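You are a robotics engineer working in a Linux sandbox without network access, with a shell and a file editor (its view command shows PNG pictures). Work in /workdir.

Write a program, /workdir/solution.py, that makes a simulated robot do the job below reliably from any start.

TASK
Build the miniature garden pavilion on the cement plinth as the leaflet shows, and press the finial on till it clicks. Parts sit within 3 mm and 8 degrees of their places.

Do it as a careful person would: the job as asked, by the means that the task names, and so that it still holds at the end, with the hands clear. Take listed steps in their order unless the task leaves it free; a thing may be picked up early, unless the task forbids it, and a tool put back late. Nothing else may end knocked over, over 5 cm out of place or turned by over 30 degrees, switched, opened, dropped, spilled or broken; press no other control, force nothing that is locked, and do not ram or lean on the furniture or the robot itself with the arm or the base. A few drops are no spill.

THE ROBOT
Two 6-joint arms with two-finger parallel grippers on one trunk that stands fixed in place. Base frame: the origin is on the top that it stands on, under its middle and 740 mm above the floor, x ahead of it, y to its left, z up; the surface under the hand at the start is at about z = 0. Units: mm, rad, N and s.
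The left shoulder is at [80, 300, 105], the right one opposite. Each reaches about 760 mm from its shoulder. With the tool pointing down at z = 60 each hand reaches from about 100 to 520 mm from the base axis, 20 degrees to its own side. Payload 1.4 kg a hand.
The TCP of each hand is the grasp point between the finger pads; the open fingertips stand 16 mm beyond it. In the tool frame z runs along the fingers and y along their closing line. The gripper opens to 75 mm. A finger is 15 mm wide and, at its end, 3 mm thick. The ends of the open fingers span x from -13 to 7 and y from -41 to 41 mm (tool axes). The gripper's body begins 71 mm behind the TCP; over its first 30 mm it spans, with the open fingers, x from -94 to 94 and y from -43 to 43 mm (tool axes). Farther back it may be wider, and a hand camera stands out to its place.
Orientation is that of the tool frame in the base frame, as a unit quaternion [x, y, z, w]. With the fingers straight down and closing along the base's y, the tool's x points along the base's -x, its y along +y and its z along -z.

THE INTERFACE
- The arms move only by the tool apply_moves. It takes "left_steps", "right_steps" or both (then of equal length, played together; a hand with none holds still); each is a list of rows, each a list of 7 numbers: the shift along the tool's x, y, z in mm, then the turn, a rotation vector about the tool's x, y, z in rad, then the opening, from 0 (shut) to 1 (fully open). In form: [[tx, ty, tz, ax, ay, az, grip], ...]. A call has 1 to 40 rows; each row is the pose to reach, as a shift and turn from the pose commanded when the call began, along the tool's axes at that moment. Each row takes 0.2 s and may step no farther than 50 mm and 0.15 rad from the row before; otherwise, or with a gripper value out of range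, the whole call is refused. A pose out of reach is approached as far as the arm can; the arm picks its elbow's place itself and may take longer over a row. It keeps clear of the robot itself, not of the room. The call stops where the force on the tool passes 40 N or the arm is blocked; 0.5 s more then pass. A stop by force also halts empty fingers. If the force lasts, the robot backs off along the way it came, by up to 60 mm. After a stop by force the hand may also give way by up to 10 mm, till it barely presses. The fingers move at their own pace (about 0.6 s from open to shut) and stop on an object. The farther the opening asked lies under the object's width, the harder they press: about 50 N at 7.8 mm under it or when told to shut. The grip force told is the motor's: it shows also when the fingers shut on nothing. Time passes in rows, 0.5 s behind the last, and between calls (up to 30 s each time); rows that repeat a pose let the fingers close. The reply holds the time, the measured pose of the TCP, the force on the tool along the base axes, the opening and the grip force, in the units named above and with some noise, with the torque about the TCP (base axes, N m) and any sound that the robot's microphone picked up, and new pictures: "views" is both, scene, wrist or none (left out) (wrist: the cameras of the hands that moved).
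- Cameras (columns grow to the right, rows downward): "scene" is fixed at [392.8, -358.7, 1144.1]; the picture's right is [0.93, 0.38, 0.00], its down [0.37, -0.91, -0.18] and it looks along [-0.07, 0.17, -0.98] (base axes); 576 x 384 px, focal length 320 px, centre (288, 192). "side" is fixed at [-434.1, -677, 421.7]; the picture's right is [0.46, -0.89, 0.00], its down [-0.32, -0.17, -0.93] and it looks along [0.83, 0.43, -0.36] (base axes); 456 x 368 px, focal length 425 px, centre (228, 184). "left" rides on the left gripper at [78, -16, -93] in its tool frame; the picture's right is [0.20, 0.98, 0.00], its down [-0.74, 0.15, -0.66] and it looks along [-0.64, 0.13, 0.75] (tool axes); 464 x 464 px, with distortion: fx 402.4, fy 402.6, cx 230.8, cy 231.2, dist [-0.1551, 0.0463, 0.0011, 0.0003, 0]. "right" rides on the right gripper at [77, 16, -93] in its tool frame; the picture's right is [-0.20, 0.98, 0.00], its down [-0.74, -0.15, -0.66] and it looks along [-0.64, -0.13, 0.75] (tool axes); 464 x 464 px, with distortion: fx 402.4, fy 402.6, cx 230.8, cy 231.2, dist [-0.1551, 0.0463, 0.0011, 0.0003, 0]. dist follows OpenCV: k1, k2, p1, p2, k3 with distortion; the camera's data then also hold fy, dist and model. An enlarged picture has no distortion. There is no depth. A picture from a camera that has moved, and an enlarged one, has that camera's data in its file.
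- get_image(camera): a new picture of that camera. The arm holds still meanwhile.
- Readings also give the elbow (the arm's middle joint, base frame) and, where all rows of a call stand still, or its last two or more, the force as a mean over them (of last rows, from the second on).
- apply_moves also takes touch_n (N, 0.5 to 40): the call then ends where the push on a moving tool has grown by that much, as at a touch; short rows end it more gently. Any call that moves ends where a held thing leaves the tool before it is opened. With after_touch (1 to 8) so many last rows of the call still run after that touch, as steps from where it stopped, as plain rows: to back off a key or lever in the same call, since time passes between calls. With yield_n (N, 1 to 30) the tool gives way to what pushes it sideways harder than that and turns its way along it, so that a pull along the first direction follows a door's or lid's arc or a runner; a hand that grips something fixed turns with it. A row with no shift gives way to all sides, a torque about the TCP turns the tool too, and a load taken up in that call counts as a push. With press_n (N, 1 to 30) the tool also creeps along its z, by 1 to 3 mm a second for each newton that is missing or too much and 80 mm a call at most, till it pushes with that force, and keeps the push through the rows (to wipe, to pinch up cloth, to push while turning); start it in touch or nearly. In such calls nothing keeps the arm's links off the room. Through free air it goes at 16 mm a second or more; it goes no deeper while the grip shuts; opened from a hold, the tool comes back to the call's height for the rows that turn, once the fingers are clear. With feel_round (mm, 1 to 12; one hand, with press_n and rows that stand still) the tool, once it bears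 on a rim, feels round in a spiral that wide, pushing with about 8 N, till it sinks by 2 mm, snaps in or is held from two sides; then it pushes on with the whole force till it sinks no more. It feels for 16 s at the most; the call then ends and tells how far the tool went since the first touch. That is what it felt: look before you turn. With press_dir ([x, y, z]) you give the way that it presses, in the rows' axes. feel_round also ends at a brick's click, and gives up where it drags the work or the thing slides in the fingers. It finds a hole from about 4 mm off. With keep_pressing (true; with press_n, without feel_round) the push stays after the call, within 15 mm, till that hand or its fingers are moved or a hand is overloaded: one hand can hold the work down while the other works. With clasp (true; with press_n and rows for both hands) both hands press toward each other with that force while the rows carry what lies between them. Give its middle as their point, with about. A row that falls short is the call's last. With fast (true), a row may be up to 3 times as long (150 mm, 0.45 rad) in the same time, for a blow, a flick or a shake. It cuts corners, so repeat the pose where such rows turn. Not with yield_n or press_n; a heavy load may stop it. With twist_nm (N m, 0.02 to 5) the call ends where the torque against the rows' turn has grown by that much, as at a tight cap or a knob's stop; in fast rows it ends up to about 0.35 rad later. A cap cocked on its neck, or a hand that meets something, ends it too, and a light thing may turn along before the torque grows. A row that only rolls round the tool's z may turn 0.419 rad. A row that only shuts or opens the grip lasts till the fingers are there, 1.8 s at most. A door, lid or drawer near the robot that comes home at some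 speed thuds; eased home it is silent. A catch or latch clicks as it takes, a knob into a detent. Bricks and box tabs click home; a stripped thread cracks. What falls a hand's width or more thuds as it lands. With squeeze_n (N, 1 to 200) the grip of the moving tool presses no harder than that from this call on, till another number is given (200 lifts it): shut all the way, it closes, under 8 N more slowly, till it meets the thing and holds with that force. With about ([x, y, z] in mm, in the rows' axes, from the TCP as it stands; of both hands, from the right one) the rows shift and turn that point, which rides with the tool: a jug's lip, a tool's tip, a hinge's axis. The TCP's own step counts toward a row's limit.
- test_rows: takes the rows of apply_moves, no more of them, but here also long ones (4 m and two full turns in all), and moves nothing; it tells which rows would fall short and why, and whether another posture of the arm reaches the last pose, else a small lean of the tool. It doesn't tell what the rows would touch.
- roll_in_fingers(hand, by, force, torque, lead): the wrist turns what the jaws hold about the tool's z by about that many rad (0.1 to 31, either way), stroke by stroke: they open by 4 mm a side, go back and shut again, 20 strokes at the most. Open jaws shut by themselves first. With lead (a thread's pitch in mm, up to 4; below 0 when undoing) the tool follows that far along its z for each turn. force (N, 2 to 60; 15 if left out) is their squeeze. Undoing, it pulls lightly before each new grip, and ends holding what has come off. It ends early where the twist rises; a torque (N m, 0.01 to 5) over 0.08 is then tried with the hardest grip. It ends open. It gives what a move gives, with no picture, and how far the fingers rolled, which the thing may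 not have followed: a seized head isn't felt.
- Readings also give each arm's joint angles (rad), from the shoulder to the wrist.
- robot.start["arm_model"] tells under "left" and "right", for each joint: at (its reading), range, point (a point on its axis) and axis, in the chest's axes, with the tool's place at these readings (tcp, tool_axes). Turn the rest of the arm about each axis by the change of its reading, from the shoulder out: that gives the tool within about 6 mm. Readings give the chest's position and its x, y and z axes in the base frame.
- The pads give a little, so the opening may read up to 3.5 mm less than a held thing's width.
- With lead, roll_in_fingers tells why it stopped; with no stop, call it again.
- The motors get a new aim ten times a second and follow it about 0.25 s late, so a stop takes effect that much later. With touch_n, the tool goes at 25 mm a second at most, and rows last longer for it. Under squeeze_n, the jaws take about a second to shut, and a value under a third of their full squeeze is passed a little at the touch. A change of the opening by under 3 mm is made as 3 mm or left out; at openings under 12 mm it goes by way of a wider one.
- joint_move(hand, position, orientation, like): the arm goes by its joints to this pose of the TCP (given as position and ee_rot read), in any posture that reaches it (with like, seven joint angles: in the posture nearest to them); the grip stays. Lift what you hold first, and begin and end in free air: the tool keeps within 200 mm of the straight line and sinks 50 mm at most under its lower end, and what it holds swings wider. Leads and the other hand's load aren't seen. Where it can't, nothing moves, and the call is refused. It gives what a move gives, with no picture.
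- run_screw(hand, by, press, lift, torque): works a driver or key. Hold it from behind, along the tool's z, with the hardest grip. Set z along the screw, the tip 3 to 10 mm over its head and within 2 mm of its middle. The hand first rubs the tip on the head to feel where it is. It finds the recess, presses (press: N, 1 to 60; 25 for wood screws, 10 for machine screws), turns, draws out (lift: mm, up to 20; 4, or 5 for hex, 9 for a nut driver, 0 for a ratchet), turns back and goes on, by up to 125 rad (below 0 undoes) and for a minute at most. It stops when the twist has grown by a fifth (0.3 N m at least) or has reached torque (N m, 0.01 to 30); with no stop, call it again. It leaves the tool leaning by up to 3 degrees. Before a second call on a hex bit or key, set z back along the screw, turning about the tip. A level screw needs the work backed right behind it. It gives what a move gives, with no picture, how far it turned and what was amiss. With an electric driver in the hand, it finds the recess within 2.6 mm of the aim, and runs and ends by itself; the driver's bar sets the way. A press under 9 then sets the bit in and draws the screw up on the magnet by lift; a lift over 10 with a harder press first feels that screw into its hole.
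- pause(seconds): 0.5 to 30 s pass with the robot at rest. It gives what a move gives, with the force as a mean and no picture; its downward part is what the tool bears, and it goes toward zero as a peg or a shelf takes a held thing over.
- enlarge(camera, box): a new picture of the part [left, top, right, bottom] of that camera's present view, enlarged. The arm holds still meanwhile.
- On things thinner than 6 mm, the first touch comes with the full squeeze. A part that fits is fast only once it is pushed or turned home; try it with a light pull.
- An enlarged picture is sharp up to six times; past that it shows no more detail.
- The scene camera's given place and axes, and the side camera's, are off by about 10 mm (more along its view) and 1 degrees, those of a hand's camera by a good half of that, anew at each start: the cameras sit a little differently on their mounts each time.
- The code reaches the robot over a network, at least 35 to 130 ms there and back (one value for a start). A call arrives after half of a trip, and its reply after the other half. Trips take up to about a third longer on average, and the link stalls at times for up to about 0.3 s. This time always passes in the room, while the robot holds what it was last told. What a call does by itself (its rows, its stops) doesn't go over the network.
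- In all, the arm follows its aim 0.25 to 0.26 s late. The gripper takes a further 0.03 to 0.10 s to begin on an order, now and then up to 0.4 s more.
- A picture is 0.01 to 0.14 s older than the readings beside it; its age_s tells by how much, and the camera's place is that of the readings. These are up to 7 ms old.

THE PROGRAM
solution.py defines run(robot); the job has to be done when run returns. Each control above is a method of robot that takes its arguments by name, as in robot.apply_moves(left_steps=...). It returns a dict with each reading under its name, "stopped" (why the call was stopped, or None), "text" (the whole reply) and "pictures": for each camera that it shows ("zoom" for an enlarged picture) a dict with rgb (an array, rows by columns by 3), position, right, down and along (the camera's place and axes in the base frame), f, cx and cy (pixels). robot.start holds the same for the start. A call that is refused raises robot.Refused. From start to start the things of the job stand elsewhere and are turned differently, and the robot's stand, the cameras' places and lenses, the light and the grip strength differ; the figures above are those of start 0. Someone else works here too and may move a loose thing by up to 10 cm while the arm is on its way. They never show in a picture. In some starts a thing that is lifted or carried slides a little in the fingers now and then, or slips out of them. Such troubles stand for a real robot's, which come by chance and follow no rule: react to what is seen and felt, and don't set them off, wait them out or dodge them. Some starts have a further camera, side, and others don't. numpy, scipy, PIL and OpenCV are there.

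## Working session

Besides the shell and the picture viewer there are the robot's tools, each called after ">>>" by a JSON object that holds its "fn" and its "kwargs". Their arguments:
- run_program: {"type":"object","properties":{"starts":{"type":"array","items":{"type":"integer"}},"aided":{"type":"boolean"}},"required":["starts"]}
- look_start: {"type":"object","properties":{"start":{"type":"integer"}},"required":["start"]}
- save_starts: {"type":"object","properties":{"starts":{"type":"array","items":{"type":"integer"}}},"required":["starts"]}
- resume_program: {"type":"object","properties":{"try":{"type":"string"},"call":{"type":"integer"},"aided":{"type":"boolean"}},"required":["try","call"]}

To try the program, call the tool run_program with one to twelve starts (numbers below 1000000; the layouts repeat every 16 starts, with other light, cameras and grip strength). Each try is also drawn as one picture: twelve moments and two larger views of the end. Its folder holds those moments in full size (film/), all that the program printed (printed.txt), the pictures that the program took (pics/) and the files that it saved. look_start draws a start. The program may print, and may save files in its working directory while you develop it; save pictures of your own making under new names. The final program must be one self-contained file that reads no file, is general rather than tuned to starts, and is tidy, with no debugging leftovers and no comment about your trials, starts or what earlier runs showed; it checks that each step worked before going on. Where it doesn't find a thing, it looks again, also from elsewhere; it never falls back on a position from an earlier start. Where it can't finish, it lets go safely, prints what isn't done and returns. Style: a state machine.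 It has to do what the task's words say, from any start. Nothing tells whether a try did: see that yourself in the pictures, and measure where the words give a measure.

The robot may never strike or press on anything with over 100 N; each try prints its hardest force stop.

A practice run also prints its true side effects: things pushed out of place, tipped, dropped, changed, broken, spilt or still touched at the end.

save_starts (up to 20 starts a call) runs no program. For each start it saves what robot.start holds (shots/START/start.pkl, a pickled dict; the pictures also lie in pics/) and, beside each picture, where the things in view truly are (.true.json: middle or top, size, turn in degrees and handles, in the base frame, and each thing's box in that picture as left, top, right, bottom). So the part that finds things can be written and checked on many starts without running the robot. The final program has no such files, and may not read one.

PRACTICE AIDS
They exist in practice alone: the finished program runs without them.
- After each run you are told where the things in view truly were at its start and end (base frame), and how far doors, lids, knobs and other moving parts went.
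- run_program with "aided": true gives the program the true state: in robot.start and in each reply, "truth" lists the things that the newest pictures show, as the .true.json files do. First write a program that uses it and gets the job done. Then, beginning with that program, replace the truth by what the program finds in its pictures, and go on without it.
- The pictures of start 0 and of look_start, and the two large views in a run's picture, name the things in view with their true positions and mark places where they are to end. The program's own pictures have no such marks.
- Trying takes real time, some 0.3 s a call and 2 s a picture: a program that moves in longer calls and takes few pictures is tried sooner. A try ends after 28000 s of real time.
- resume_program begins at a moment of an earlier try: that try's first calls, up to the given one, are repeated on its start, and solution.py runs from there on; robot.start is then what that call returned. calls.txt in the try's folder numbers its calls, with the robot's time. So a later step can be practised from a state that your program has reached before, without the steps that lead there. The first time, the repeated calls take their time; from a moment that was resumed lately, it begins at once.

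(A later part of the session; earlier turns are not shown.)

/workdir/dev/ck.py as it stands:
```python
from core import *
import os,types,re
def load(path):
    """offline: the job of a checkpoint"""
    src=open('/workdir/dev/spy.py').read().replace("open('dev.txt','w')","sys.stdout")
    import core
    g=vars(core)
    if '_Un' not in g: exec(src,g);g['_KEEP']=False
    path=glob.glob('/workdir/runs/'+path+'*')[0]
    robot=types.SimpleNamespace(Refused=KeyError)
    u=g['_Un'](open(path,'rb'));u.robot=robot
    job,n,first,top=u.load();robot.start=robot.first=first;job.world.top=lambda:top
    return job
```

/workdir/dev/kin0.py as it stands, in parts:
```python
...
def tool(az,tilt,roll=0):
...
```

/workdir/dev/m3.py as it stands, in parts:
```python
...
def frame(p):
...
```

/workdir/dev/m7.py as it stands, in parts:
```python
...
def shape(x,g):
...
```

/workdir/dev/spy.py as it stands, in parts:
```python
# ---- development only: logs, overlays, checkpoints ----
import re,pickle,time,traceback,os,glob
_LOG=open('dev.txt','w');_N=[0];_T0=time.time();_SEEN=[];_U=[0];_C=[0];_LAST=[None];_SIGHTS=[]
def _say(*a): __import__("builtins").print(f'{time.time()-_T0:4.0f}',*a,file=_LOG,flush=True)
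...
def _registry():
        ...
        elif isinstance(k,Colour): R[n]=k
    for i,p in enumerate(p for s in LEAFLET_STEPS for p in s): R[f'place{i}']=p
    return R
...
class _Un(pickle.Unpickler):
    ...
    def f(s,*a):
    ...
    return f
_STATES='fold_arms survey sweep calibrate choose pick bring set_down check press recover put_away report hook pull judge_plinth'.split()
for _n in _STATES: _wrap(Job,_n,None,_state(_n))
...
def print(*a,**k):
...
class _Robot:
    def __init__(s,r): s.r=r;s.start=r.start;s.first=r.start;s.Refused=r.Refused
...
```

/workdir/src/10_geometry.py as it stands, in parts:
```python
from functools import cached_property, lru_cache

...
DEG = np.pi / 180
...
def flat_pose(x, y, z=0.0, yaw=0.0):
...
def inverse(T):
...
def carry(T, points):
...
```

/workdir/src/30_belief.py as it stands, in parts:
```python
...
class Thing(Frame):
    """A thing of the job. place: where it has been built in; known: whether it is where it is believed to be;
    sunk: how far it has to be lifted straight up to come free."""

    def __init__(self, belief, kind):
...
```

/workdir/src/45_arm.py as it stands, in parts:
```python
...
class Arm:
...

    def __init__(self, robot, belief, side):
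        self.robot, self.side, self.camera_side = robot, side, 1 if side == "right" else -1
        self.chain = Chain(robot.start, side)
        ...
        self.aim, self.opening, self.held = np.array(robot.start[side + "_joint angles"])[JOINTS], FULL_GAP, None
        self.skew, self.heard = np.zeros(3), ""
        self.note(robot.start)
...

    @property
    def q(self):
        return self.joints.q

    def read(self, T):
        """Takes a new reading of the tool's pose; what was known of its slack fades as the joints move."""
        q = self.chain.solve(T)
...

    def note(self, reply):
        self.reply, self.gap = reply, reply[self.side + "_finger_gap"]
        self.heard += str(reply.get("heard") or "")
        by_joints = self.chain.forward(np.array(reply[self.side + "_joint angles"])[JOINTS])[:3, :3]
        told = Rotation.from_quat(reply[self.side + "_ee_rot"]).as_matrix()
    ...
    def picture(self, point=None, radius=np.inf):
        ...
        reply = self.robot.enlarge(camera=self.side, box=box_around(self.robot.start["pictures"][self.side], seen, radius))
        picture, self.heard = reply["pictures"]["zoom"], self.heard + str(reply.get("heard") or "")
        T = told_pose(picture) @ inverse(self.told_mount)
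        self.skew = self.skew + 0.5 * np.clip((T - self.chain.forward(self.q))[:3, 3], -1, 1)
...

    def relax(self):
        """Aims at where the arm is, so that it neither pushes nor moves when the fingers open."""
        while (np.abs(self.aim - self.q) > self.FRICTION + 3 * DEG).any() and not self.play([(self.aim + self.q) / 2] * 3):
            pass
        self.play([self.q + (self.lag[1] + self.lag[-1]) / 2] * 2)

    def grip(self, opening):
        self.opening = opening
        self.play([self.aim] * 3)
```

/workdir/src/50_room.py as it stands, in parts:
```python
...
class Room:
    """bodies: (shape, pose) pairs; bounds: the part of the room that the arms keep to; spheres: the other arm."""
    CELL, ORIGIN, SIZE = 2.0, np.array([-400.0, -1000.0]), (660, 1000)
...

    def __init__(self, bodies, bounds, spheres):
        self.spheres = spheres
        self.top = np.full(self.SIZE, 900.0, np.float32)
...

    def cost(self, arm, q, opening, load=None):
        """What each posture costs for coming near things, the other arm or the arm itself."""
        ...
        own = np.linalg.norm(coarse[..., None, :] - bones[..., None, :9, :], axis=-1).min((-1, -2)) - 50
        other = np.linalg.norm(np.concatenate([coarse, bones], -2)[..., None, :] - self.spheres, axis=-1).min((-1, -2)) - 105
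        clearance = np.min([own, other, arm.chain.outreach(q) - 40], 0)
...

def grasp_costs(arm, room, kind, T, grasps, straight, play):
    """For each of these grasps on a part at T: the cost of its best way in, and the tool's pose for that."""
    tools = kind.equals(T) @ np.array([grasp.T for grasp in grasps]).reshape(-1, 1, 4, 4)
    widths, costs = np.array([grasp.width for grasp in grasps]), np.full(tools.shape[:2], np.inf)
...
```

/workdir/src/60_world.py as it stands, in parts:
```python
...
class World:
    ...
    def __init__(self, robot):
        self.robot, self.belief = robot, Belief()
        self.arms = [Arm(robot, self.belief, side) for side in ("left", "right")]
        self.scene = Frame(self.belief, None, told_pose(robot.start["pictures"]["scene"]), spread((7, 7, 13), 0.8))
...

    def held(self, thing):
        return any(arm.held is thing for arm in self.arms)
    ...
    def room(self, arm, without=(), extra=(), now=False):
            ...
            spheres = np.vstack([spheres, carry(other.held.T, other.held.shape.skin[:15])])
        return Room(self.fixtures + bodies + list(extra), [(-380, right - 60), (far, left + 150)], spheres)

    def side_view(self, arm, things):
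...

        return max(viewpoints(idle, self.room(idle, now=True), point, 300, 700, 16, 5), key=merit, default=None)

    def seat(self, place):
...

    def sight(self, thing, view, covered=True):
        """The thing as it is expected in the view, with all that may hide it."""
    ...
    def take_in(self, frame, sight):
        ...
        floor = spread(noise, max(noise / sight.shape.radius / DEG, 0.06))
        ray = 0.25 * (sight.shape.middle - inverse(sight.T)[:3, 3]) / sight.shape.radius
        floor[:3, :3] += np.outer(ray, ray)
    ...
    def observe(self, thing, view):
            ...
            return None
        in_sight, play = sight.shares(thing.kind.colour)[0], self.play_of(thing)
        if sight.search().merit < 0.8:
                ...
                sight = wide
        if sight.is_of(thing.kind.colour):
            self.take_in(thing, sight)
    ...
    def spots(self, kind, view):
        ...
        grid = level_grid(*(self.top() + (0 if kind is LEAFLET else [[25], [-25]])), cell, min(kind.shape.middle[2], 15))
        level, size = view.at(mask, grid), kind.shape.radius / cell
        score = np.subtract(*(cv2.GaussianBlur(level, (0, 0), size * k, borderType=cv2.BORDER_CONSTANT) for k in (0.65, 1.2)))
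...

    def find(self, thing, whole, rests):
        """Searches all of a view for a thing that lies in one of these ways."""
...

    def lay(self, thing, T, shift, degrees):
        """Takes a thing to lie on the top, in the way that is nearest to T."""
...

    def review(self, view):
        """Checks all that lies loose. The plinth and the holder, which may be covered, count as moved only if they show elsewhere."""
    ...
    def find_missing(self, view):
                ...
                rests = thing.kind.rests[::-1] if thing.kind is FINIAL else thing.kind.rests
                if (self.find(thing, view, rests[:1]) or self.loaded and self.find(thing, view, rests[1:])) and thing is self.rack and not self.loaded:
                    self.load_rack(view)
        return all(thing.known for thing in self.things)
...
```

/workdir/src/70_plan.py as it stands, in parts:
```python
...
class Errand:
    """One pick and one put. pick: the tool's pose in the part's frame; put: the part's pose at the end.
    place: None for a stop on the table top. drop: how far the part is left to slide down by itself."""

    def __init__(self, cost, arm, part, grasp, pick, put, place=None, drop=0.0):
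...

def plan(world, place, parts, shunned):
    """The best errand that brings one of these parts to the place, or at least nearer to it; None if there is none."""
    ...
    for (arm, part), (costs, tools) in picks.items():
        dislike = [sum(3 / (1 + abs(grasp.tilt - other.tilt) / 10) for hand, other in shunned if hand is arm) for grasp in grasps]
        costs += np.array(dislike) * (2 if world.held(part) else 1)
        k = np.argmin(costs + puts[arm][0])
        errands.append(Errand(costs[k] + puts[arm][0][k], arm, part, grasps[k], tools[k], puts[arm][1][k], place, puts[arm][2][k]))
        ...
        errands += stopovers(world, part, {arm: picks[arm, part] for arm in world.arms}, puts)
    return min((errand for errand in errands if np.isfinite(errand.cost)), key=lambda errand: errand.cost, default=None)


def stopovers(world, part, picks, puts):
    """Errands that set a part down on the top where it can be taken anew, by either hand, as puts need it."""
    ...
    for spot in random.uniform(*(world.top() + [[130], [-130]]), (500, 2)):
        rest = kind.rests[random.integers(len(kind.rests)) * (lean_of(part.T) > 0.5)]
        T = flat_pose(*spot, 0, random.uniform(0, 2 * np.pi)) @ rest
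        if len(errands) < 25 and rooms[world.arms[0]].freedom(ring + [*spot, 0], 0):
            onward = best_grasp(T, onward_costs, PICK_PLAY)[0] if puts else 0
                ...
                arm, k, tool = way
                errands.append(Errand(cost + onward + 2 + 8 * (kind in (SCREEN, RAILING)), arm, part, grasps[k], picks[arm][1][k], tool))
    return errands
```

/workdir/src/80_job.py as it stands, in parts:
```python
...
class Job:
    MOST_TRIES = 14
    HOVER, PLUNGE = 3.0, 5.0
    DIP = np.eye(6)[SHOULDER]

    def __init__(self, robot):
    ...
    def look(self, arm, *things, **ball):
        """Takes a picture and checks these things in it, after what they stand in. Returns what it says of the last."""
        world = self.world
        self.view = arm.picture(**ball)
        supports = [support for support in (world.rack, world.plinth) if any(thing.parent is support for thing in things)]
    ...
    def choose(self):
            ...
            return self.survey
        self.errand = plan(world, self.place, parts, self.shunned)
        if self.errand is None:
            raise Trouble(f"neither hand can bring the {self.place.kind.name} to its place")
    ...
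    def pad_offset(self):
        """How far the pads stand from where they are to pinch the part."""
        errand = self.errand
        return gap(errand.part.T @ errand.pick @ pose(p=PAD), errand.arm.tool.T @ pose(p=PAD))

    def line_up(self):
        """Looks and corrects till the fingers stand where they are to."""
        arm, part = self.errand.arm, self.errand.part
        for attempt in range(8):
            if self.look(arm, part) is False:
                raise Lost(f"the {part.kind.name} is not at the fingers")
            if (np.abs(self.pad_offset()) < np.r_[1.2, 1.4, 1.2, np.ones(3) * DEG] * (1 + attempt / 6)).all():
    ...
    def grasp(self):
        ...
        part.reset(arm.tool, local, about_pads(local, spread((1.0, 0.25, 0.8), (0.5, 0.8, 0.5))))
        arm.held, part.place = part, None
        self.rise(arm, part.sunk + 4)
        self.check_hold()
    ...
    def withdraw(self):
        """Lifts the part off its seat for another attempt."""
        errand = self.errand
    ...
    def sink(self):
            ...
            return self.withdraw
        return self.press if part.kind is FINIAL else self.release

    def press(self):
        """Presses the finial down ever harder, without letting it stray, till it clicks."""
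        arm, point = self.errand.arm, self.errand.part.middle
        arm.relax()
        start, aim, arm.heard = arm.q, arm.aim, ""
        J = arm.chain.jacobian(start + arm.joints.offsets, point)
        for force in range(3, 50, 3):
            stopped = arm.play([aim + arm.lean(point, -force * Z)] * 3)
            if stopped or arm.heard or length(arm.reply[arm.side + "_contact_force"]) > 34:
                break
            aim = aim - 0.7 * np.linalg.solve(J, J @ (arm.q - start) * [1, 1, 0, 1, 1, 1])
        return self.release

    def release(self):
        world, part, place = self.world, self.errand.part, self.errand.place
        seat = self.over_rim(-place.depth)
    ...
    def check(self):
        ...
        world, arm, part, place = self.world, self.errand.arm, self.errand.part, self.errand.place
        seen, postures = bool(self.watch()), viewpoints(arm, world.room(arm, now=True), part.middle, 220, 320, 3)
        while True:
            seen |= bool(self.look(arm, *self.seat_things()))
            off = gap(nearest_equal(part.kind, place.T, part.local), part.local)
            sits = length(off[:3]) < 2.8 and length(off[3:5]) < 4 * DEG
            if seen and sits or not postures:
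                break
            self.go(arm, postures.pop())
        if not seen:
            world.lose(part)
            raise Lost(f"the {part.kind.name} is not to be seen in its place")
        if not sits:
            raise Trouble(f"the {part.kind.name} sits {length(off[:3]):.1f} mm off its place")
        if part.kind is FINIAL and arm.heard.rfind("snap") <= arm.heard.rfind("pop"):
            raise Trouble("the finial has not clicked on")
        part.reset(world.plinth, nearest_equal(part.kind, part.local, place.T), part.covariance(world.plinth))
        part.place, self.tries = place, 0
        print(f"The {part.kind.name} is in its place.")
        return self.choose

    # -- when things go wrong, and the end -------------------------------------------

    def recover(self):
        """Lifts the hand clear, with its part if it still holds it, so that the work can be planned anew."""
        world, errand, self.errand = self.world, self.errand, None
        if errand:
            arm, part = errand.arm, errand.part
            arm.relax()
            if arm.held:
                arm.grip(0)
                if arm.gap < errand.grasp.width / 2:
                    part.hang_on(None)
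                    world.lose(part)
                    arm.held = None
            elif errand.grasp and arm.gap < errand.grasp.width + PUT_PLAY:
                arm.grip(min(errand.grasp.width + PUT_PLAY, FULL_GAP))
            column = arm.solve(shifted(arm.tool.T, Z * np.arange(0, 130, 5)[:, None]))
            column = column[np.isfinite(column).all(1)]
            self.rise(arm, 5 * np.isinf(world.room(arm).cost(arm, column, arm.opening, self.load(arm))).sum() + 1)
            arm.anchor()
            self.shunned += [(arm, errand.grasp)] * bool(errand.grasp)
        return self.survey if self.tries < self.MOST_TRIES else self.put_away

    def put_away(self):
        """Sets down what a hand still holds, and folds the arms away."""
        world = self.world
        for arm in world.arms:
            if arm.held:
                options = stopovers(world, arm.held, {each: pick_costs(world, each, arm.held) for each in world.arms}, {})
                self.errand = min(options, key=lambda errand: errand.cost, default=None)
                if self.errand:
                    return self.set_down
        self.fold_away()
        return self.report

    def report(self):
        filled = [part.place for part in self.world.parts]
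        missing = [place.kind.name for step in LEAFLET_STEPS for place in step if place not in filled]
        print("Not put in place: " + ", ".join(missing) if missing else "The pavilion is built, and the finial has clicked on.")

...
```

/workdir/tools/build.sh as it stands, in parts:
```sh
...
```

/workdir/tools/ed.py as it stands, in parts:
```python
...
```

```bash
cd /workdir && cp -r src old/src_026 && cat > /tmp/e1.py <<'E'
from ed import *
# arms: shared sounds, gentle unloading
sub('45','def __init__(self, robot, belief, side):\n        self.robot, self.side,','def __init__(self, robot, belief, side, sounds):\n        self.robot, self.side,')
sub('45','self.skew, self.heard = np.zeros(3), ""','self.skew, self.sounds = np.zeros(3), sounds')
sub('45','''        self.heard += str(reply.get("heard") or "")
''','''        self.listen(reply)
''')
sub('45','''    def note(self, reply):''','''    def listen(self, reply):
        self.sounds += re.findall("snap|click|pop", str(reply.get("heard")))

    def note(self, reply):''')
sub('45','''        picture, self.heard = reply["pictures"]["zoom"], self.heard + str(reply.get("heard") or "")
''','''        self.listen(reply)
        picture = reply["pictures"]["zoom"]
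''')
between('45','    def relax(self):','    def grip(','''    def relax(self):
        """Eases the aim back to where the arm is, so that it neither pushes nor moves when the fingers open."""
        for _ in range(8):
            beyond = (np.abs(self.aim - self.q) - self.FRICTION).max() / DEG
            if beyond < 1.5 or self.play(np.linspace(self.aim, (self.aim + self.q) / 2, int(beyond) + 2)[1:]):
                break
        self.play(np.linspace(self.aim, self.q + (self.lag[1] + self.lag[-1]) / 2, 3)[1:])

''')
sub('10','from functools import','import re\nfrom functools import')
# room: clearance from the other arm
sub('50','spheres: the other arm."""','spheres: the other arm,\n    which they keep apart from."""')
sub('50','''def __init__(self, bodies, bounds, spheres):
        self.spheres = spheres''','''def __init__(self, bodies, bounds, spheres, apart):
        self.spheres, self.apart = spheres, apart''')
sub('50','.min((-1, -2)) - 105','.min((-1, -2)) - self.apart')
sub('50','''    def cost(self, arm, q,''','''    def headroom(self, points):
        """How far points could sink before one meets something; below 0 if they stick in something."""
        return (points[:, 2] - self.maps[0][tuple(self.cells(points).T)]).min()

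    def cost(self, arm, q,''')
sub('50','''

def grasp_costs(''','''

BULB_GRASPS = np.array([Grasp(FINIAL, tilt, 0, 0, 18.5, 0, 13, 0) for tilt in range(0, 71, 10)])


def grasp_costs(''')
# world
sub('60','''        self.robot, self.belief = robot, Belief()
        self.arms = [Arm(robot, self.belief, side) for''','''        self.robot, self.belief, self.sounds = robot, Belief(), []
        self.arms = [Arm(robot, self.belief, side, self.sounds) for''')
sub('60','''    def held(self, thing):''','''    @property
    def clicked(self):
        """Whether the finial was heard to click on, and not to pop off again."""
        return bool(self.sounds) and self.sounds[-1] != "pop"

    def held(self, thing):''')
sub('60','''        return Room(self.fixtures + bodies + list(extra), [(-380, right - 60), (far, left + 150)], spheres)
''','''        nearest = np.linalg.norm(arm.balls(arm.q)[:, None] - spheres, axis=2).min()
        return Room(self.fixtures + bodies + list(extra), [(-380, right - 60), (far, left + 150)], spheres, min(130, nearest - 25))

    def ground(self, points):
        """How high the top, or the plinth or the holder on it, is under these points."""
        heights = np.zeros(points.shape[:-1])
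        for support in self.plinth, self.rack:
            local = carry(inverse(support.T), points)
            for corners in support.shape.solids * support.known:
                inside = ((local > corners.min(0)) & (local < corners.max(0)))[..., :2].all(-1)
                heights = np.maximum(heights, inside * corners[:, 2].max())
        return heights

    def headroom(self, thing):
        return self.room(self.arms[0], without=[thing]).headroom(carry(thing.T, thing.shape.skin))
''')
sub('60','''        return max(viewpoints(idle, self.room(idle, now=True), point, 300, 700, 16, 5), key=merit, default=None)
''','''        room = self.room(idle, now=True)
        room.apart = 185
        return max(viewpoints(idle, room, point, 300, 700, 16, 5), key=merit, default=None)
''')
sub('60','''    def sight(self, thing, view, covered=True):''','''    def sits(self, part, place):
        """Whether a part is down in its seat, which leaves it no play to the sides."""
        off = gap(nearest_equal(part.kind, self.seat(place), part.T), part.T)
        return part.known and length(off[:2]) < 4.5 and abs(off[2]) < (5 if part.kind is FINIAL else 2.7) and length(off[3:]) < 4.5 * DEG

    def sight(self, thing, view, covered=True):''')
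sub('60','''        ray = 0.25 * (sight.shape.middle''','''        same_spot = self.held(frame) and frame.parent is sight.view.camera.parent
        ray = (1 if same_spot else 0.25) * (sight.shape.middle''')
between('60','        in_sight, play = sight.shares','        if sight.is_of(thing.kind.colour):','''        in_sight, added = sight.shares(thing.kind.colour)[0], spread(0, 0)
        sight.search()
        for scale, enough in [(1, 0.8)] + [(5, 0.55)] * self.held(thing):
            if sight.merit < enough:
                play = scale * self.play_of(thing)
                wide = Sight(view, thing.shape, sight.expected, thing.covariance(view.camera) + play, sight.beside, sight.before).search()
                if wide.merit > max(sight.merit + 0.12, 0.55) and wide.is_of(thing.kind.colour):
                    sight, added = wide, play
        thing.loosen(added)
''')
sub('60','''        level, size = view.at''','''        grid[..., 2] += self.ground(grid)
        level, size = view.at''')
between('60','    def find(self, thing, whole, rests):','    def lay(self','''    def raised(self, thing, T):
        """Whether a part at T lies on the plinth or the holder, or against them."""
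        return thing in self.parts and self.ground(carry(T, thing.shape.skin)).any()

    def trial(self, thing, view, T, covariance, count, draws):
        """Searches for a thing near the pose T; returns how sure it is to be there, and the sight."""
        thing.reset(None, T, covariance)
        sight = self.sight(thing, view).search(count, draws)
        in_sight, coloured = sight.shares(thing.kind.colour)
        apart = max(sight.apartness(thing.kind.colour) / 0.5, 0.85 * self.raised(thing, T))
        return sight.merit * min(1, len(sight.points) / 25, in_sight / 0.5, coloured / 0.4, apart), sight

    def find(self, thing, whole, rests):
        """Searches all of a view for a thing that lies in one of these ways, and first where it may have fallen."""
        kind, radius = thing.kind, thing.shape.radius
        self.lose(thing)
        last, last_yaw = (thing.parent, thing.local, thing.covariance(thing.parent)), yaw_of(thing.T)
        tried = [self.trial(thing, self.close_up(whole, T[:3, 3], radius), T, spread(6, 8), 4, 120) for T in thing.fallen]
        spots = list(self.spots(kind, whole))
        for T in thing.fallen[-1:]:
            near = carry(T, kind.shape.middle) + at_height(np.vstack([(0, 0), circle(24, n=6), circle(46, n=11)]), 0)
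            spots += [(x, y, z) for (x, y, _), z in zip(near, self.ground(near)) if z]
        for spot in map(np.array, spots):
            if any(merit > 0.75 for merit, _ in tried):
                break
            view, guesses = self.close_up(whole, spot, radius), []
            for rest in rests:
                for yaw in kind.yaws(rest, last_yaw):
                    T = flat_pose(*spot[:2], self.ground(spot[None])[0], yaw) @ rest
                    thing.reset(None, T, on_top(T, 2 + radius / 5, 6))
                    guesses += [(score, view.camera.T @ T) for score, T in self.sight(thing, view, False).guesses(1)]
            for _, T in sorted(guesses, key=lambda each: -each[0])[:5]:
                tried.append(self.trial(thing, view, T, on_top(T, 2 + radius / 40, 5, 6 if self.raised(thing, T) else 1), 1, 12))
        merit, sight = max(tried, key=lambda each: each[0], default=(0, None))
        if merit <= 0.5:
            thing.reset(*last)
            return False
        T = whole.camera.T @ sight.T
        if self.raised(thing, T):
            support = min(self.plinth, self.rack, key=lambda support: length(support.middle - T[:3, 3]))
            thing.reset(support, inverse(support.T) @ T, spread(4, 6))
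            thing.known, thing.sunk = True, max(-self.headroom(thing), 0)
        else:
            self.lay(thing, T, 100, 30)
        self.take_in(thing, sight)
        return True

''')
sub('60','''    def review(self, view):''','''    def let_fall(self, part, place):
        """Takes a part to have fallen from where it last was: straight down, or into its place if that was under it."""
        self.lose(part)
        below = shifted(part.T, -Z * max(self.headroom(part), 0))
        seats = [nearest_equal(part.kind, self.seat(place), below)] if place else []
        part.fallen = [seat for seat in seats if length((seat - below)[:2, 3]) < 15] + [below]
        part.reset(None, below, spread(6, 8))

    def review(self, view):''')
sub('60','''if (self.find(thing, view, rests[:1]) or self.loaded and self.find(thing, view, rests[1:])) and thing is self.rack and not self.loaded:
                    self.load_rack(view)''','''self.find(thing, view, rests if thing.fallen else rests[:1])
                if not (thing.known or thing.fallen) and self.loaded and rests[1:]:
                    self.find(thing, view, rests[1:])
                if thing is self.rack and thing.known and not self.loaded:
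                    self.load_rack(view)''')
sub('30','''    sunk: how far it has to be lifted straight up to come free."""
''','''    sunk: how far it has to be lifted straight up to come free; fallen: where it may have dropped to."""
    fallen = ()
''')
# planning the press
sub('70','''    place: None for a stop on the table top. drop: how far the part is left to slide down by itself."""
''','''    place: None for a stop on the table top. drop: how far the part is left to slide down by itself."""
''')
sub('70','''        dislike = [sum(3 / (1 + abs(grasp.tilt - other.tilt) / 10) for hand, other in shunned if hand is arm) for grasp in grasps]
        costs += np.array(dislike) * (2 if world.held(part) else 1)
''','''        costs += dislike(arm, grasps, shunned) * (2 if world.held(part) else 1)
''')
sub('70','''def plan(world, place, parts, shunned):''','''def dislike(arm, grasps, shunned):
    """What each grasp costs for being like those that have failed."""
    return np.array([sum(3 / (1 + abs(grasp.tilt - other.tilt) / 10) for hand, other in shunned if hand is arm) for grasp in grasps])


def plan_press(world, place, finial, shunned):
    """The best errand that takes the finial on its pin by the bulb, where the fingers can't slide down it."""
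    errands = []
    for arm in world.arms:
        costs, tools = grasp_costs(arm, world.room(arm), FINIAL, finial.T, BULB_GRASPS, 4, PICK_PLAY)
        costs += dislike(arm, BULB_GRASPS, shunned) + [grasp.cost for grasp in BULB_GRASPS]
        errands += [Errand(cost, arm, finial, grasp, tool, tool, place) for cost, grasp, tool in zip(costs, BULB_GRASPS, tools)]
    return cheapest(errands)


def cheapest(errands):
    return min((errand for errand in errands if np.isfinite(errand.cost)), key=lambda errand: errand.cost, default=None)


def plan(world, place, parts, shunned):''')
sub('70','''    return min((errand for errand in errands if np.isfinite(errand.cost)), key=lambda errand: errand.cost, default=None)


def stopovers''','''    return cheapest(errands)


def stopovers''')
# job
sub('80','''        self.errand = plan(world, self.place, parts, self.shunned)
''','''        if self.place.kind is FINIAL and world.sits(parts[0], self.place):
            self.errand = plan_press(world, self.place, parts[0], self.shunned)
        else:
            self.errand = plan(world, self.place, parts, self.shunned)
''')
sub('80','''        arm.held, part.place = part, None
''','''        arm.held, part.fallen = part, ()
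        if grasp in BULB_GRASPS:
            return self.press
''')
sub('80','''        errand = self.errand
        errand.arm.relax()
        column = shifted(errand.part.T, Z * np.linspace(0, 9 - self.height(), 8)[1:, None])
        errand.arm.move(errand.arm.solve(column @ inverse(errand.part.local)), 4)
        errand.arm.anchor()
        errand.attempts += 1
        if errand.attempts > 5:
            raise Trouble(f"the {errand.part.kind.name} does not go into its place")
''','''        errand, arm, part = self.errand, self.errand.arm, self.errand.part
        if self.world.clicked:
            return self.release
        arm.relax()
        column = shifted(part.T, Z * np.linspace(0, 9 - self.height(), 8)[1:, None])
        arm.move(arm.solve(column @ inverse(part.local)), 4)
        arm.anchor()
        if errand.attempts == len(self.DEPTH_STEPS):
            raise Trouble(f"the {part.kind.name} does not go into its place")
        ray = np.r_[unit(part.shape.middle - carry(inverse(part.T), arm.camera.T[:3, 3])), 0, 0, 0]
        part.change(ray * self.DEPTH_STEPS[errand.attempts])
        part.loosen(4 * np.outer(ray, ray))
        errand.attempts += 1
''')
sub('80','''"""Lifts the part off its seat for another attempt."""''','''"""Lifts the part off its seat for another attempt, in which it is taken to lie nearer to the camera or farther."""''')
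sub('80','''    HOVER, PLUNGE = 3.0, 5.0
''','''    HOVER, PLUNGE = 3.0, 5.0
    DEPTH_STEPS = 0, -2, 4, -5.5, 7
''')
sub('80','''        return self.press if part.kind is FINIAL else self.release''','''        return self.press if part.kind is FINIAL and 0 <= self.errand.grasp.tilt <= 70 else self.release''')
between('80','        arm, point = self.errand.arm, self.errand.part.middle\n','    def release(self):','''        arm, point = self.errand.arm, self.errand.part.middle
        arm.relax()
        start, aim = arm.q, arm.aim
        J = arm.chain.jacobian(start + arm.joints.offsets, point)
        for force in np.arange(2, 50, 2):
            if self.world.clicked or length(arm.reply[arm.side + "_contact_force"]) > 32:
                break
            if arm.play(np.linspace(arm.aim, aim + arm.lean(point, -force * Z), 4)[1:]):
                break
            aim = aim - 0.6 * np.linalg.solve(J, J @ (arm.q - start) * [1, 1, 0, 1, 1, 1])
        return self.release

''')
between('80','        seen, postures = bool(self.watch())','    # -- when things go wrong','''        seen, postures = bool(self.watch()), viewpoints(arm, world.room(arm, now=True), part.middle, 220, 320, 3)
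        seen |= bool(self.look(arm, *self.seat_things()))
        while postures and not (seen and world.sits(part, place)):
            self.go(arm, postures.pop())
            seen |= bool(self.look(arm, *self.seat_things()))
        if not (seen or world.clicked):
            print(f"The {part.kind.name} is not to be seen in its place.")
            world.let_fall(part, place)
            return self.trace
        if world.clicked or world.sits(part, place) and part.kind is not FINIAL:
            part.reset(world.plinth, nearest_equal(part.kind, part.local, place.T), part.covariance(world.plinth))
            part.place, self.tries = place, 0
            print(f"The {part.kind.name} is in its place.")
        else:
            self.shunned.append((arm, self.errand.grasp))
        return self.choose

''')
between('80','    def recover(self):','    def put_away(self):','''    def recover(self):
        """Lifts the hand clear, with its part if it still holds it, so that the work can be planned anew."""
        world, errand, dropped = self.world, self.errand, False
        if errand:
            arm, part = errand.arm, errand.part
            if arm.held and (world.clicked or errand.grasp in BULB_GRASPS):
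                return self.release
            arm.relax()
            if arm.held:
                arm.grip(0)
                dropped = arm.gap < errand.grasp.width / 2
            elif errand.grasp and arm.gap < errand.grasp.width + PUT_PLAY:
                arm.grip(min(errand.grasp.width + PUT_PLAY, FULL_GAP))
            if dropped:
                arm.held = None
                world.let_fall(part, errand.place)
            elif errand.grasp:
                self.shunned.append((arm, errand.grasp))
            column = arm.solve(shifted(arm.tool.T, Z * np.arange(0, 130, 5)[:, None]))
            column = column[np.isfinite(column).all(1)]
            self.rise(arm, 5 * np.isinf(world.room(arm).cost(arm, column, arm.opening, self.load(arm))).sum() + 1)
            arm.anchor()
        return self.put_away if self.tries >= self.MOST_TRIES else self.trace if dropped else self.survey

    def trace(self):
        """Looks from several sides for a part that has left the fingers, around where it fell."""
        world, arm, part, place = self.world, self.errand.arm, self.errand.part, self.errand.place
        self.make_way_for(arm)
        arm.grip(FULL_GAP)
        for q in viewpoints(arm, world.room(arm), part.middle, 260, 360, 4):
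            self.go(arm, q)
            self.look(arm, world.plinth, world.rack)
            if not part.known or world.observe(part, self.view) is False:
                world.find(part, self.view, part.kind.rests)
        return self.survey if not part.known else self.check if place and world.sits(part, place) else self.choose

''')
sub('80','''        world = self.world
        grid = level_grid(*(world.top() + [[100, 30]''','''        world, self.errand = self.world, None
        grid = level_grid(*(world.top() + [[100, 30]''')
sub('80','''                options = stopovers(world, arm.held, {each: pick_costs(world, each, arm.held) for each in world.arms}, {})
                self.errand = min(options, key=lambda errand: errand.cost, default=None)
''','''                self.errand = cheapest(stopovers(world, arm.held, {each: pick_costs(world, each, arm.held) for each in world.arms}, {}))
''')
E
PYTHONPATH=tools python3 /tmp/e1.py && sed -i "s/_STATES='fold_arms survey sweep/_STATES='trace fold_arms survey sweep/" dev/spy.py && python3 - <<'E'
s=open('/workdir/dev/spy.py').read()
s=s.replace("    for i,p in enumerate(p for s in LEAFLET_STEPS","    for i,g in enumerate(BULB_GRASPS): R[f'bulb{i}']=g\n    for i,p in enumerate(p for s in LEAFLET_STEPS")
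open('/workdir/dev/spy.py','w').write(s)
E
cat > dev/t_x.py <<'E'
from ck import *
job=load('026_start34/ck1786');w=job.world
for a in w.arms:
    if a.held:
        g=nearest_grasp(a.held);print(a.side,g.tilt,carry(g.T,PAD),lean_of(a.held.T)/DEG)
        print(len(stopovers(w,a.held,{e:pick_costs(w,e,a.held) for e in w.arms},{})))
        for spot in (300,100),(450,100),(300,400),(500,400),(400,-450):
            print(spot,grasp_costs(a,w.room(a),FINIAL,flat_pose(*spot),np.array([g]),4,PUT_PLAY)[0])
job=load('026_start34/ck0961');w=job.world;f=w.parts[-1];pl=LEAFLET_STEPS[-1][0]
print(w.sits(f,pl))
for a in w.arms: print(grasp_costs(a,w.room(a),FINIAL,f.T,BULB_GRASPS,4,PICK_PLAY)[0])
E
cd dev && python3 t_x.py
```

```text
left 100 [ 0.  0. 10.] 5.453075930466394
0
(300, 100) [inf]
(450, 100) [inf]
(300, 400) [inf]
(500, 400) [inf]
(400, -450) [inf]
True
[       inf        inf        inf        inf        inf        inf
 2.47814171 1.96317289]
[       inf        inf 3.6213278  2.13908217 1.82769496 1.92074256
 1.89753752 1.90496195]
```

```bash
cd /workdir && cat > /tmp/e2.py <<'E'
from ed import *
sub('70','''        rest = kind.rests[random.integers(len(kind.rests)) * (lean_of(part.T) > 0.5)]
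        T = flat_pose(*spot, 0, random.uniform(0, 2 * np.pi)) @ rest
''','''        lying = random.integers(len(kind.rests)) * (lean_of(part.T) > 0.5 or kind is FINIAL or not puts)
        T = flat_pose(*spot, 0, random.uniform(0, 2 * np.pi)) @ kind.rests[lying]
''')
sub('70','cost + onward + 2 + 8 * (kind in (SCREEN, RAILING))','cost + onward + 2 + 2 * (lying > 0) + 8 * (kind in (SCREEN, RAILING))')
E
PYTHONPATH=tools python3 /tmp/e2.py && echo /workdir/runs/026_start34/ck0961_recover.pkl > resume.txt && tools/build.sh dev/spy.py
```

```text
(no output)
```

>>> {"fn": "resume_program", "kwargs": {"try": "026_start34", "call": 961}}

```text
start 34: the program ran to its end; ended at 1479 s after 52 calls; force stops 0; side effects: none; picture: runs/027_start34/film.png
truly, at the start (base frame, mm): cement plinth middle [370.0, -185.0, 15.0], turned -95.0 degrees; step block middle [106.0, -116.0, 10.0], turned -173.0 degrees; miniature table middle [214.0, -366.0, 19.0], turned -117.0 degrees; drum stool middle [218.0, -241.0, 13.0], turned 117.0 degrees; drum stool middle [476.0, -627.0, 13.0], turned -148.0 degrees; grooved post middle [259.0, 132.0, 56.0], turned -92.0 degrees; grooved post middle [257.0, 72.0, 56.0], turned -92.0 degrees; grooved post middle [256.0, 12.0, 56.0], turned -92.0 degrees; grooved post middle [254.0, -48.0, 56.0], turned -92.0 degrees; low railing middle [308.0, 96.0, 22.0], turned -92.0 degrees; low railing middle [305.0, -14.0, 22.0], turned -92.0 degrees; lattice screen middle [348.0, 40.0, 41.0], turned -92.0 degrees; beam frame middle [456.0, 96.0, 6.0], turned 168.0 degrees; large roof middle [592.0, -422.0, 32.0], turned 15.0 degrees; small roof middle [321.0, -388.0, 25.0], turned -162.0 degrees; finial middle [90.0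, -554.0, 7.0], turned 118.0 degrees
truly, at the end (base frame, mm): cement plinth middle [370.0, -185.0, 15.0], turned -95.0 degrees; step block middle [298.0, -178.0, 17.0], turned -94.0 degrees; miniature table middle [389.0, -186.0, 37.0], turned -115.0 degrees; drum stool middle [368.0, -214.0, 31.0], turned 74.0 degrees; drum stool middle [373.0, -157.0, 31.0], turned -78.0 degrees; grooved post middle [430.0, -240.0, 68.0], turned 175.0 degrees; grooved post middle [340.0, -132.0, 68.0], turned 175.0 degrees; grooved post middle [439.0, -140.0, 68.0], turned 175.0 degrees; grooved post middle [331.0, -231.0, 68.0], turned 175.0 degrees; low railing middle [381.0, -236.0, 46.0], turned 174.0 degrees; low railing middle [390.0, -136.0, 46.0], turned 175.0 degrees; lattice screen middle [434.0, -191.0, 65.0], turned -95.0 degrees; beam frame middle [385.0, -186.0, 116.0], turned 175.0 degrees; large roof middle [386.0, -186.0, 146.0], turned -5.0 degrees; small roof middle [386.0, -186.0, 196.0], turned -95.0 degrees; finial middle [386.0, -186.0, 225.0], turned 157.0 degrees
The finial is in its place.
The pavilion is built, and the finial has clicked on.
```

```bash
cd /workdir; tools/log.sh 027_start34 "recover" 150; ls runs/027_start34/*.jpg | tail -12
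```

```text
 616 [recover] t=1403 call=961
 618 [survey] t=1408 call=964
 629 errand finial right tilt 40 hold (0.0 0.0 18.5) cost 2.6 drop 0.0 place (0.0 0.0 211.5)
 637 around (0.6 -0.3 -1.2 0.2 -0.3 0.2) runups 1
 638 grip 0 11.5
 638 [press] t=1451 call=994
 639 lean (-0.0 -0.0 -2.0) lag (0.0 -0.3 -0.0 0.0 0.0 0.0) tool (374.3 -196.5 240.0) F(0.8 -0.4 0.8)
 641 lean (-0.0 -0.0 -4.0) lag (-0.0 0.1 0.4 1.0 0.1 -0.0) tool (374.2 -196.4 239.9) F(0.4 -0.5 1.4)
 642 lean (-0.0 -0.0 -6.0) lag (0.2 0.5 1.0 1.7 0.2 0.0) tool (374.6 -197.6 239.9) F(0.0 -0.4 2.5)
 643 lean (-0.0 -0.0 -8.0) lag (0.2 0.8 1.5 2.4 0.3 -0.0) tool (374.4 -197.6 239.8) F(0.6 0.2 6.4)
 645 lean (-0.0 -0.0 -10.0) lag (0.2 1.2 2.1 3.1 0.4 -0.1) tool (374.4 -197.2 239.6) F(0.6 -0.2 8.1)
 646 lean (-0.0 -0.0 -12.0) lag (0.2 1.6 2.5 4.1 0.4 -0.1) tool (374.8 -196.6 239.4) F(1.1 -0.5 9.2)
 647 lean (-0.0 -0.0 -14.0) lag (0.1 2.2 2.7 5.3 0.4 -0.1) tool (375.0 -196.2 239.3) F(-1.4 -0.3 11.9)
 649 lean (-0.0 -0.0 -16.0) lag (0.2 2.6 3.2 6.2 0.5 -0.2) tool (375.2 -196.5 239.1) F(-1.1 0.5 10.4)
 650 lean (-0.0 -0.0 -18.0) lag (0.1 3.0 3.7 7.0 0.6 -0.2) tool (375.2 -196.1 238.9) F(-0.8 -0.9 13.9)
 652 SOUND ['heard: snap']
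 652 !! apply_moves None {'heard': 'snap'}
 660 >> The finial is in its place.
 660 checked (-0.7 1.6 -0.3 0.2 0.2 0.0) at (380.9 -192.5 224.2)
 660 [put_away] t=1471 call=1010
 662 [report] t=1479 call=1013
 662 >> The pavilion is built, and the finial has clicked on.
 662 END 1013 calls 1 tries
runs/027_start34/r419.jpg
runs/027_start34/r421.jpg
runs/027_start34/r422.jpg
runs/027_start34/r423.jpg
runs/027_start34/r424.jpg
runs/027_start34/r425.jpg
runs/027_start34/v420.jpg
runs/027_start34/v421.jpg
runs/027_start34/v422.jpg
runs/027_start34/v423.jpg
runs/027_start34/v424.jpg
runs/027_start34/v425.jpg
```

>>> {"fn": "run_program", "kwargs": {"starts": [42,13]}}

```text
start 42: the program ran to its end; ended at 1571 s after 1033 calls; force stops 0; side effects: none; picture: runs/028_start42/film.png
truly, at the start (base frame, mm): cement plinth middle [495.0, 204.0, 15.0], turned 179.0 degrees; step block middle [286.0, 204.0, 10.0], turned -126.0 degrees; miniature table middle [368.0, 269.0, 19.0], turned 80.0 degrees; drum stool middle [210.0, 125.0, 13.0], turned -75.0 degrees; grooved post middle [165.0, 543.0, 56.0], turned -97.0 degrees; grooved post middle [158.0, 483.0, 56.0], turned -97.0 degrees; grooved post middle [151.0, 424.0, 56.0], turned -97.0 degrees; grooved post middle [144.0, 364.0, 56.0], turned -97.0 degrees; low railing middle [211.0, 502.0, 22.0], turned -97.0 degrees; low railing middle [198.0, 393.0, 22.0], turned -97.0 degrees; lattice screen middle [246.0, 443.0, 41.0], turned -97.0 degrees; beam frame middle [369.0, 429.0, 6.0], turned -17.0 degrees; large roof middle [466.0, -31.0, 32.0], turned 32.0 degrees; small roof middle [122.0, 142.0, 25.0], turned -148.0 degrees; finial middle [310.0, 75.0, 7.0], turned -40.0 degrees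; parts holder middle [199.0, 448.0, 9.0], turned -97.0 degrees
truly, at the end (base frame, mm): cement plinth middle [468.0, 207.0, 15.0], turned -174.0 degrees; step block middle [460.0, 279.0, 17.0], turned -174.0 degrees; miniature table middle [469.0, 189.0, 37.0], turned 79.0 degrees; drum stool middle [438.0, 203.0, 31.0], turned -106.0 degrees; grooved post middle [525.0, 148.0, 68.0], turned -174.0 degrees; grooved post middle [514.0, 247.0, 68.0], turned -174.0 degrees; grooved post middle [414.0, 236.0, 68.0], turned -174.0 degrees; grooved post middle [425.0, 137.0, 68.0], turned -174.0 degrees; low railing middle [420.0, 187.0, 46.0], turned 97.0 degrees; low railing middle [519.0, 198.0, 46.0], turned 96.0 degrees; lattice screen middle [475.0, 143.0, 65.0], turned -174.0 degrees; beam frame middle [470.0, 192.0, 116.0], turned 6.0 degrees; large roof middle [471.0, 191.0, 146.0], turned 96.0 degrees; small roof middle [471.0, 191.0, 196.0], turned -174.0 degrees; finial middle [471.0, 191.0, 225.0], turned 172.0 degrees
The step block is in its place.
The drum stool is in its place.
The drum stool is in its place.
The miniature table is in its place.
The grooved post is in its place.
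The grooved post is in its place.
The grooved post is in its place.
The grooved post is in its place.
The lattice screen is in its place.
The low railing is in its place.
post_watcher: the right arm was stopped: stopped in row 12 (right hand): the arm was blocked (forearm on something outside); the commanded pose is now the measured one
post_watcher: the right arm was stopped: stopped in row 11 (right hand): the arm was blocked (forearm on something outside); the commanded pose is now the measured one
The low railing is in its place.
The beam frame is in its place.
The large roof is in its place.
The small roof is in its place.
The finial is in its place.
The pavilion is built, and the finial has clicked on.

start 13: the program ran to its end; ended at 1851 s after 1314 calls; force stops 0; side effects: none; picture: runs/028_start13/film.png
truly, at the start (base frame, mm): cement plinth middle [353.0, -99.0, 15.0], turned -101.0 degrees; step block middle [202.0, -372.0, 10.0], turned 133.0 degrees; miniature table middle [200.0, -219.0, 19.0], turned 52.0 degrees; drum stool middle [537.0, -457.0, 13.0], turned -172.0 degrees; grooved post middle [174.0, 230.0, 56.0], turned -76.0 degrees; grooved post middle [188.0, 171.0, 56.0], turned -76.0 degrees; grooved post middle [202.0, 113.0, 56.0], turned -76.0 degrees; grooved post middle [216.0, 55.0, 56.0], turned -76.0 degrees; low railing middle [231.0, 207.0, 22.0], turned -76.0 degrees; low railing middle [257.0, 101.0, 22.0], turned -76.0 degrees; lattice screen middle [284.0, 164.0, 41.0], turned -76.0 degrees; beam frame middle [443.0, 134.0, 6.0], turned -59.0 degrees; large roof middle [414.0, -315.0, 32.0], turned -88.0 degrees; small roof middle [295.0, -464.0, 25.0], turned -80.0 degrees; finial middle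 [541.0, -253.0, 7.0], turned -136.0 degrees; parts holder middle [239.0, 153.0, 9.0], turned -76.0 degrees
truly, at the end (base frame, mm): cement plinth middle [353.0, -99.0, 15.0], turned -101.0 degrees; step block middle [282.0, -84.0, 17.0], turned -101.0 degrees; miniature table middle [371.0, -102.0, 37.0], turned 93.0 degrees; grooved post middle [309.0, -141.0, 68.0], turned 169.0 degrees; grooved post middle [408.0, -160.0, 68.0], turned 169.0 degrees; grooved post middle [328.0, -42.0, 68.0], turned -11.0 degrees; grooved post middle [427.0, -62.0, 68.0], turned 169.0 degrees; low railing middle [358.0, -150.0, 46.0], turned 169.0 degrees; low railing middle [377.0, -53.0, 46.0], turned 169.0 degrees; lattice screen middle [417.0, -111.0, 65.0], turned -101.0 degrees; beam frame middle [368.0, -101.0, 116.0], turned -101.0 degrees; large roof middle [368.0, -101.0, 146.0], turned -101.0 degrees; small roof middle [368.0, -101.0, 196.0], turned -11.0 degrees; finial middle [368.0, -101.0, 225.0], turned 165.0 degrees
The step block is in its place.
The drum stool is in its place.
withdraw: the drum stool does not go into its place
The drum stool is in its place.
The miniature table is in its place.
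The grooved post is in its place.
The grooved post is in its place.
The grooved post is in its place.
The grooved post is in its place.
The lattice screen is in its place.
The low railing is in its place.
The low railing is in its place.
The beam frame is in its place.
grasp: the right arm was stopped: stopped in row 8 (right hand): the held thing left the tool; the commanded pose is now the measured one
The large roof is in its place.
The small roof is in its place.
The finial is in its place.
The pavilion is built, and the finial has clicked on.
```

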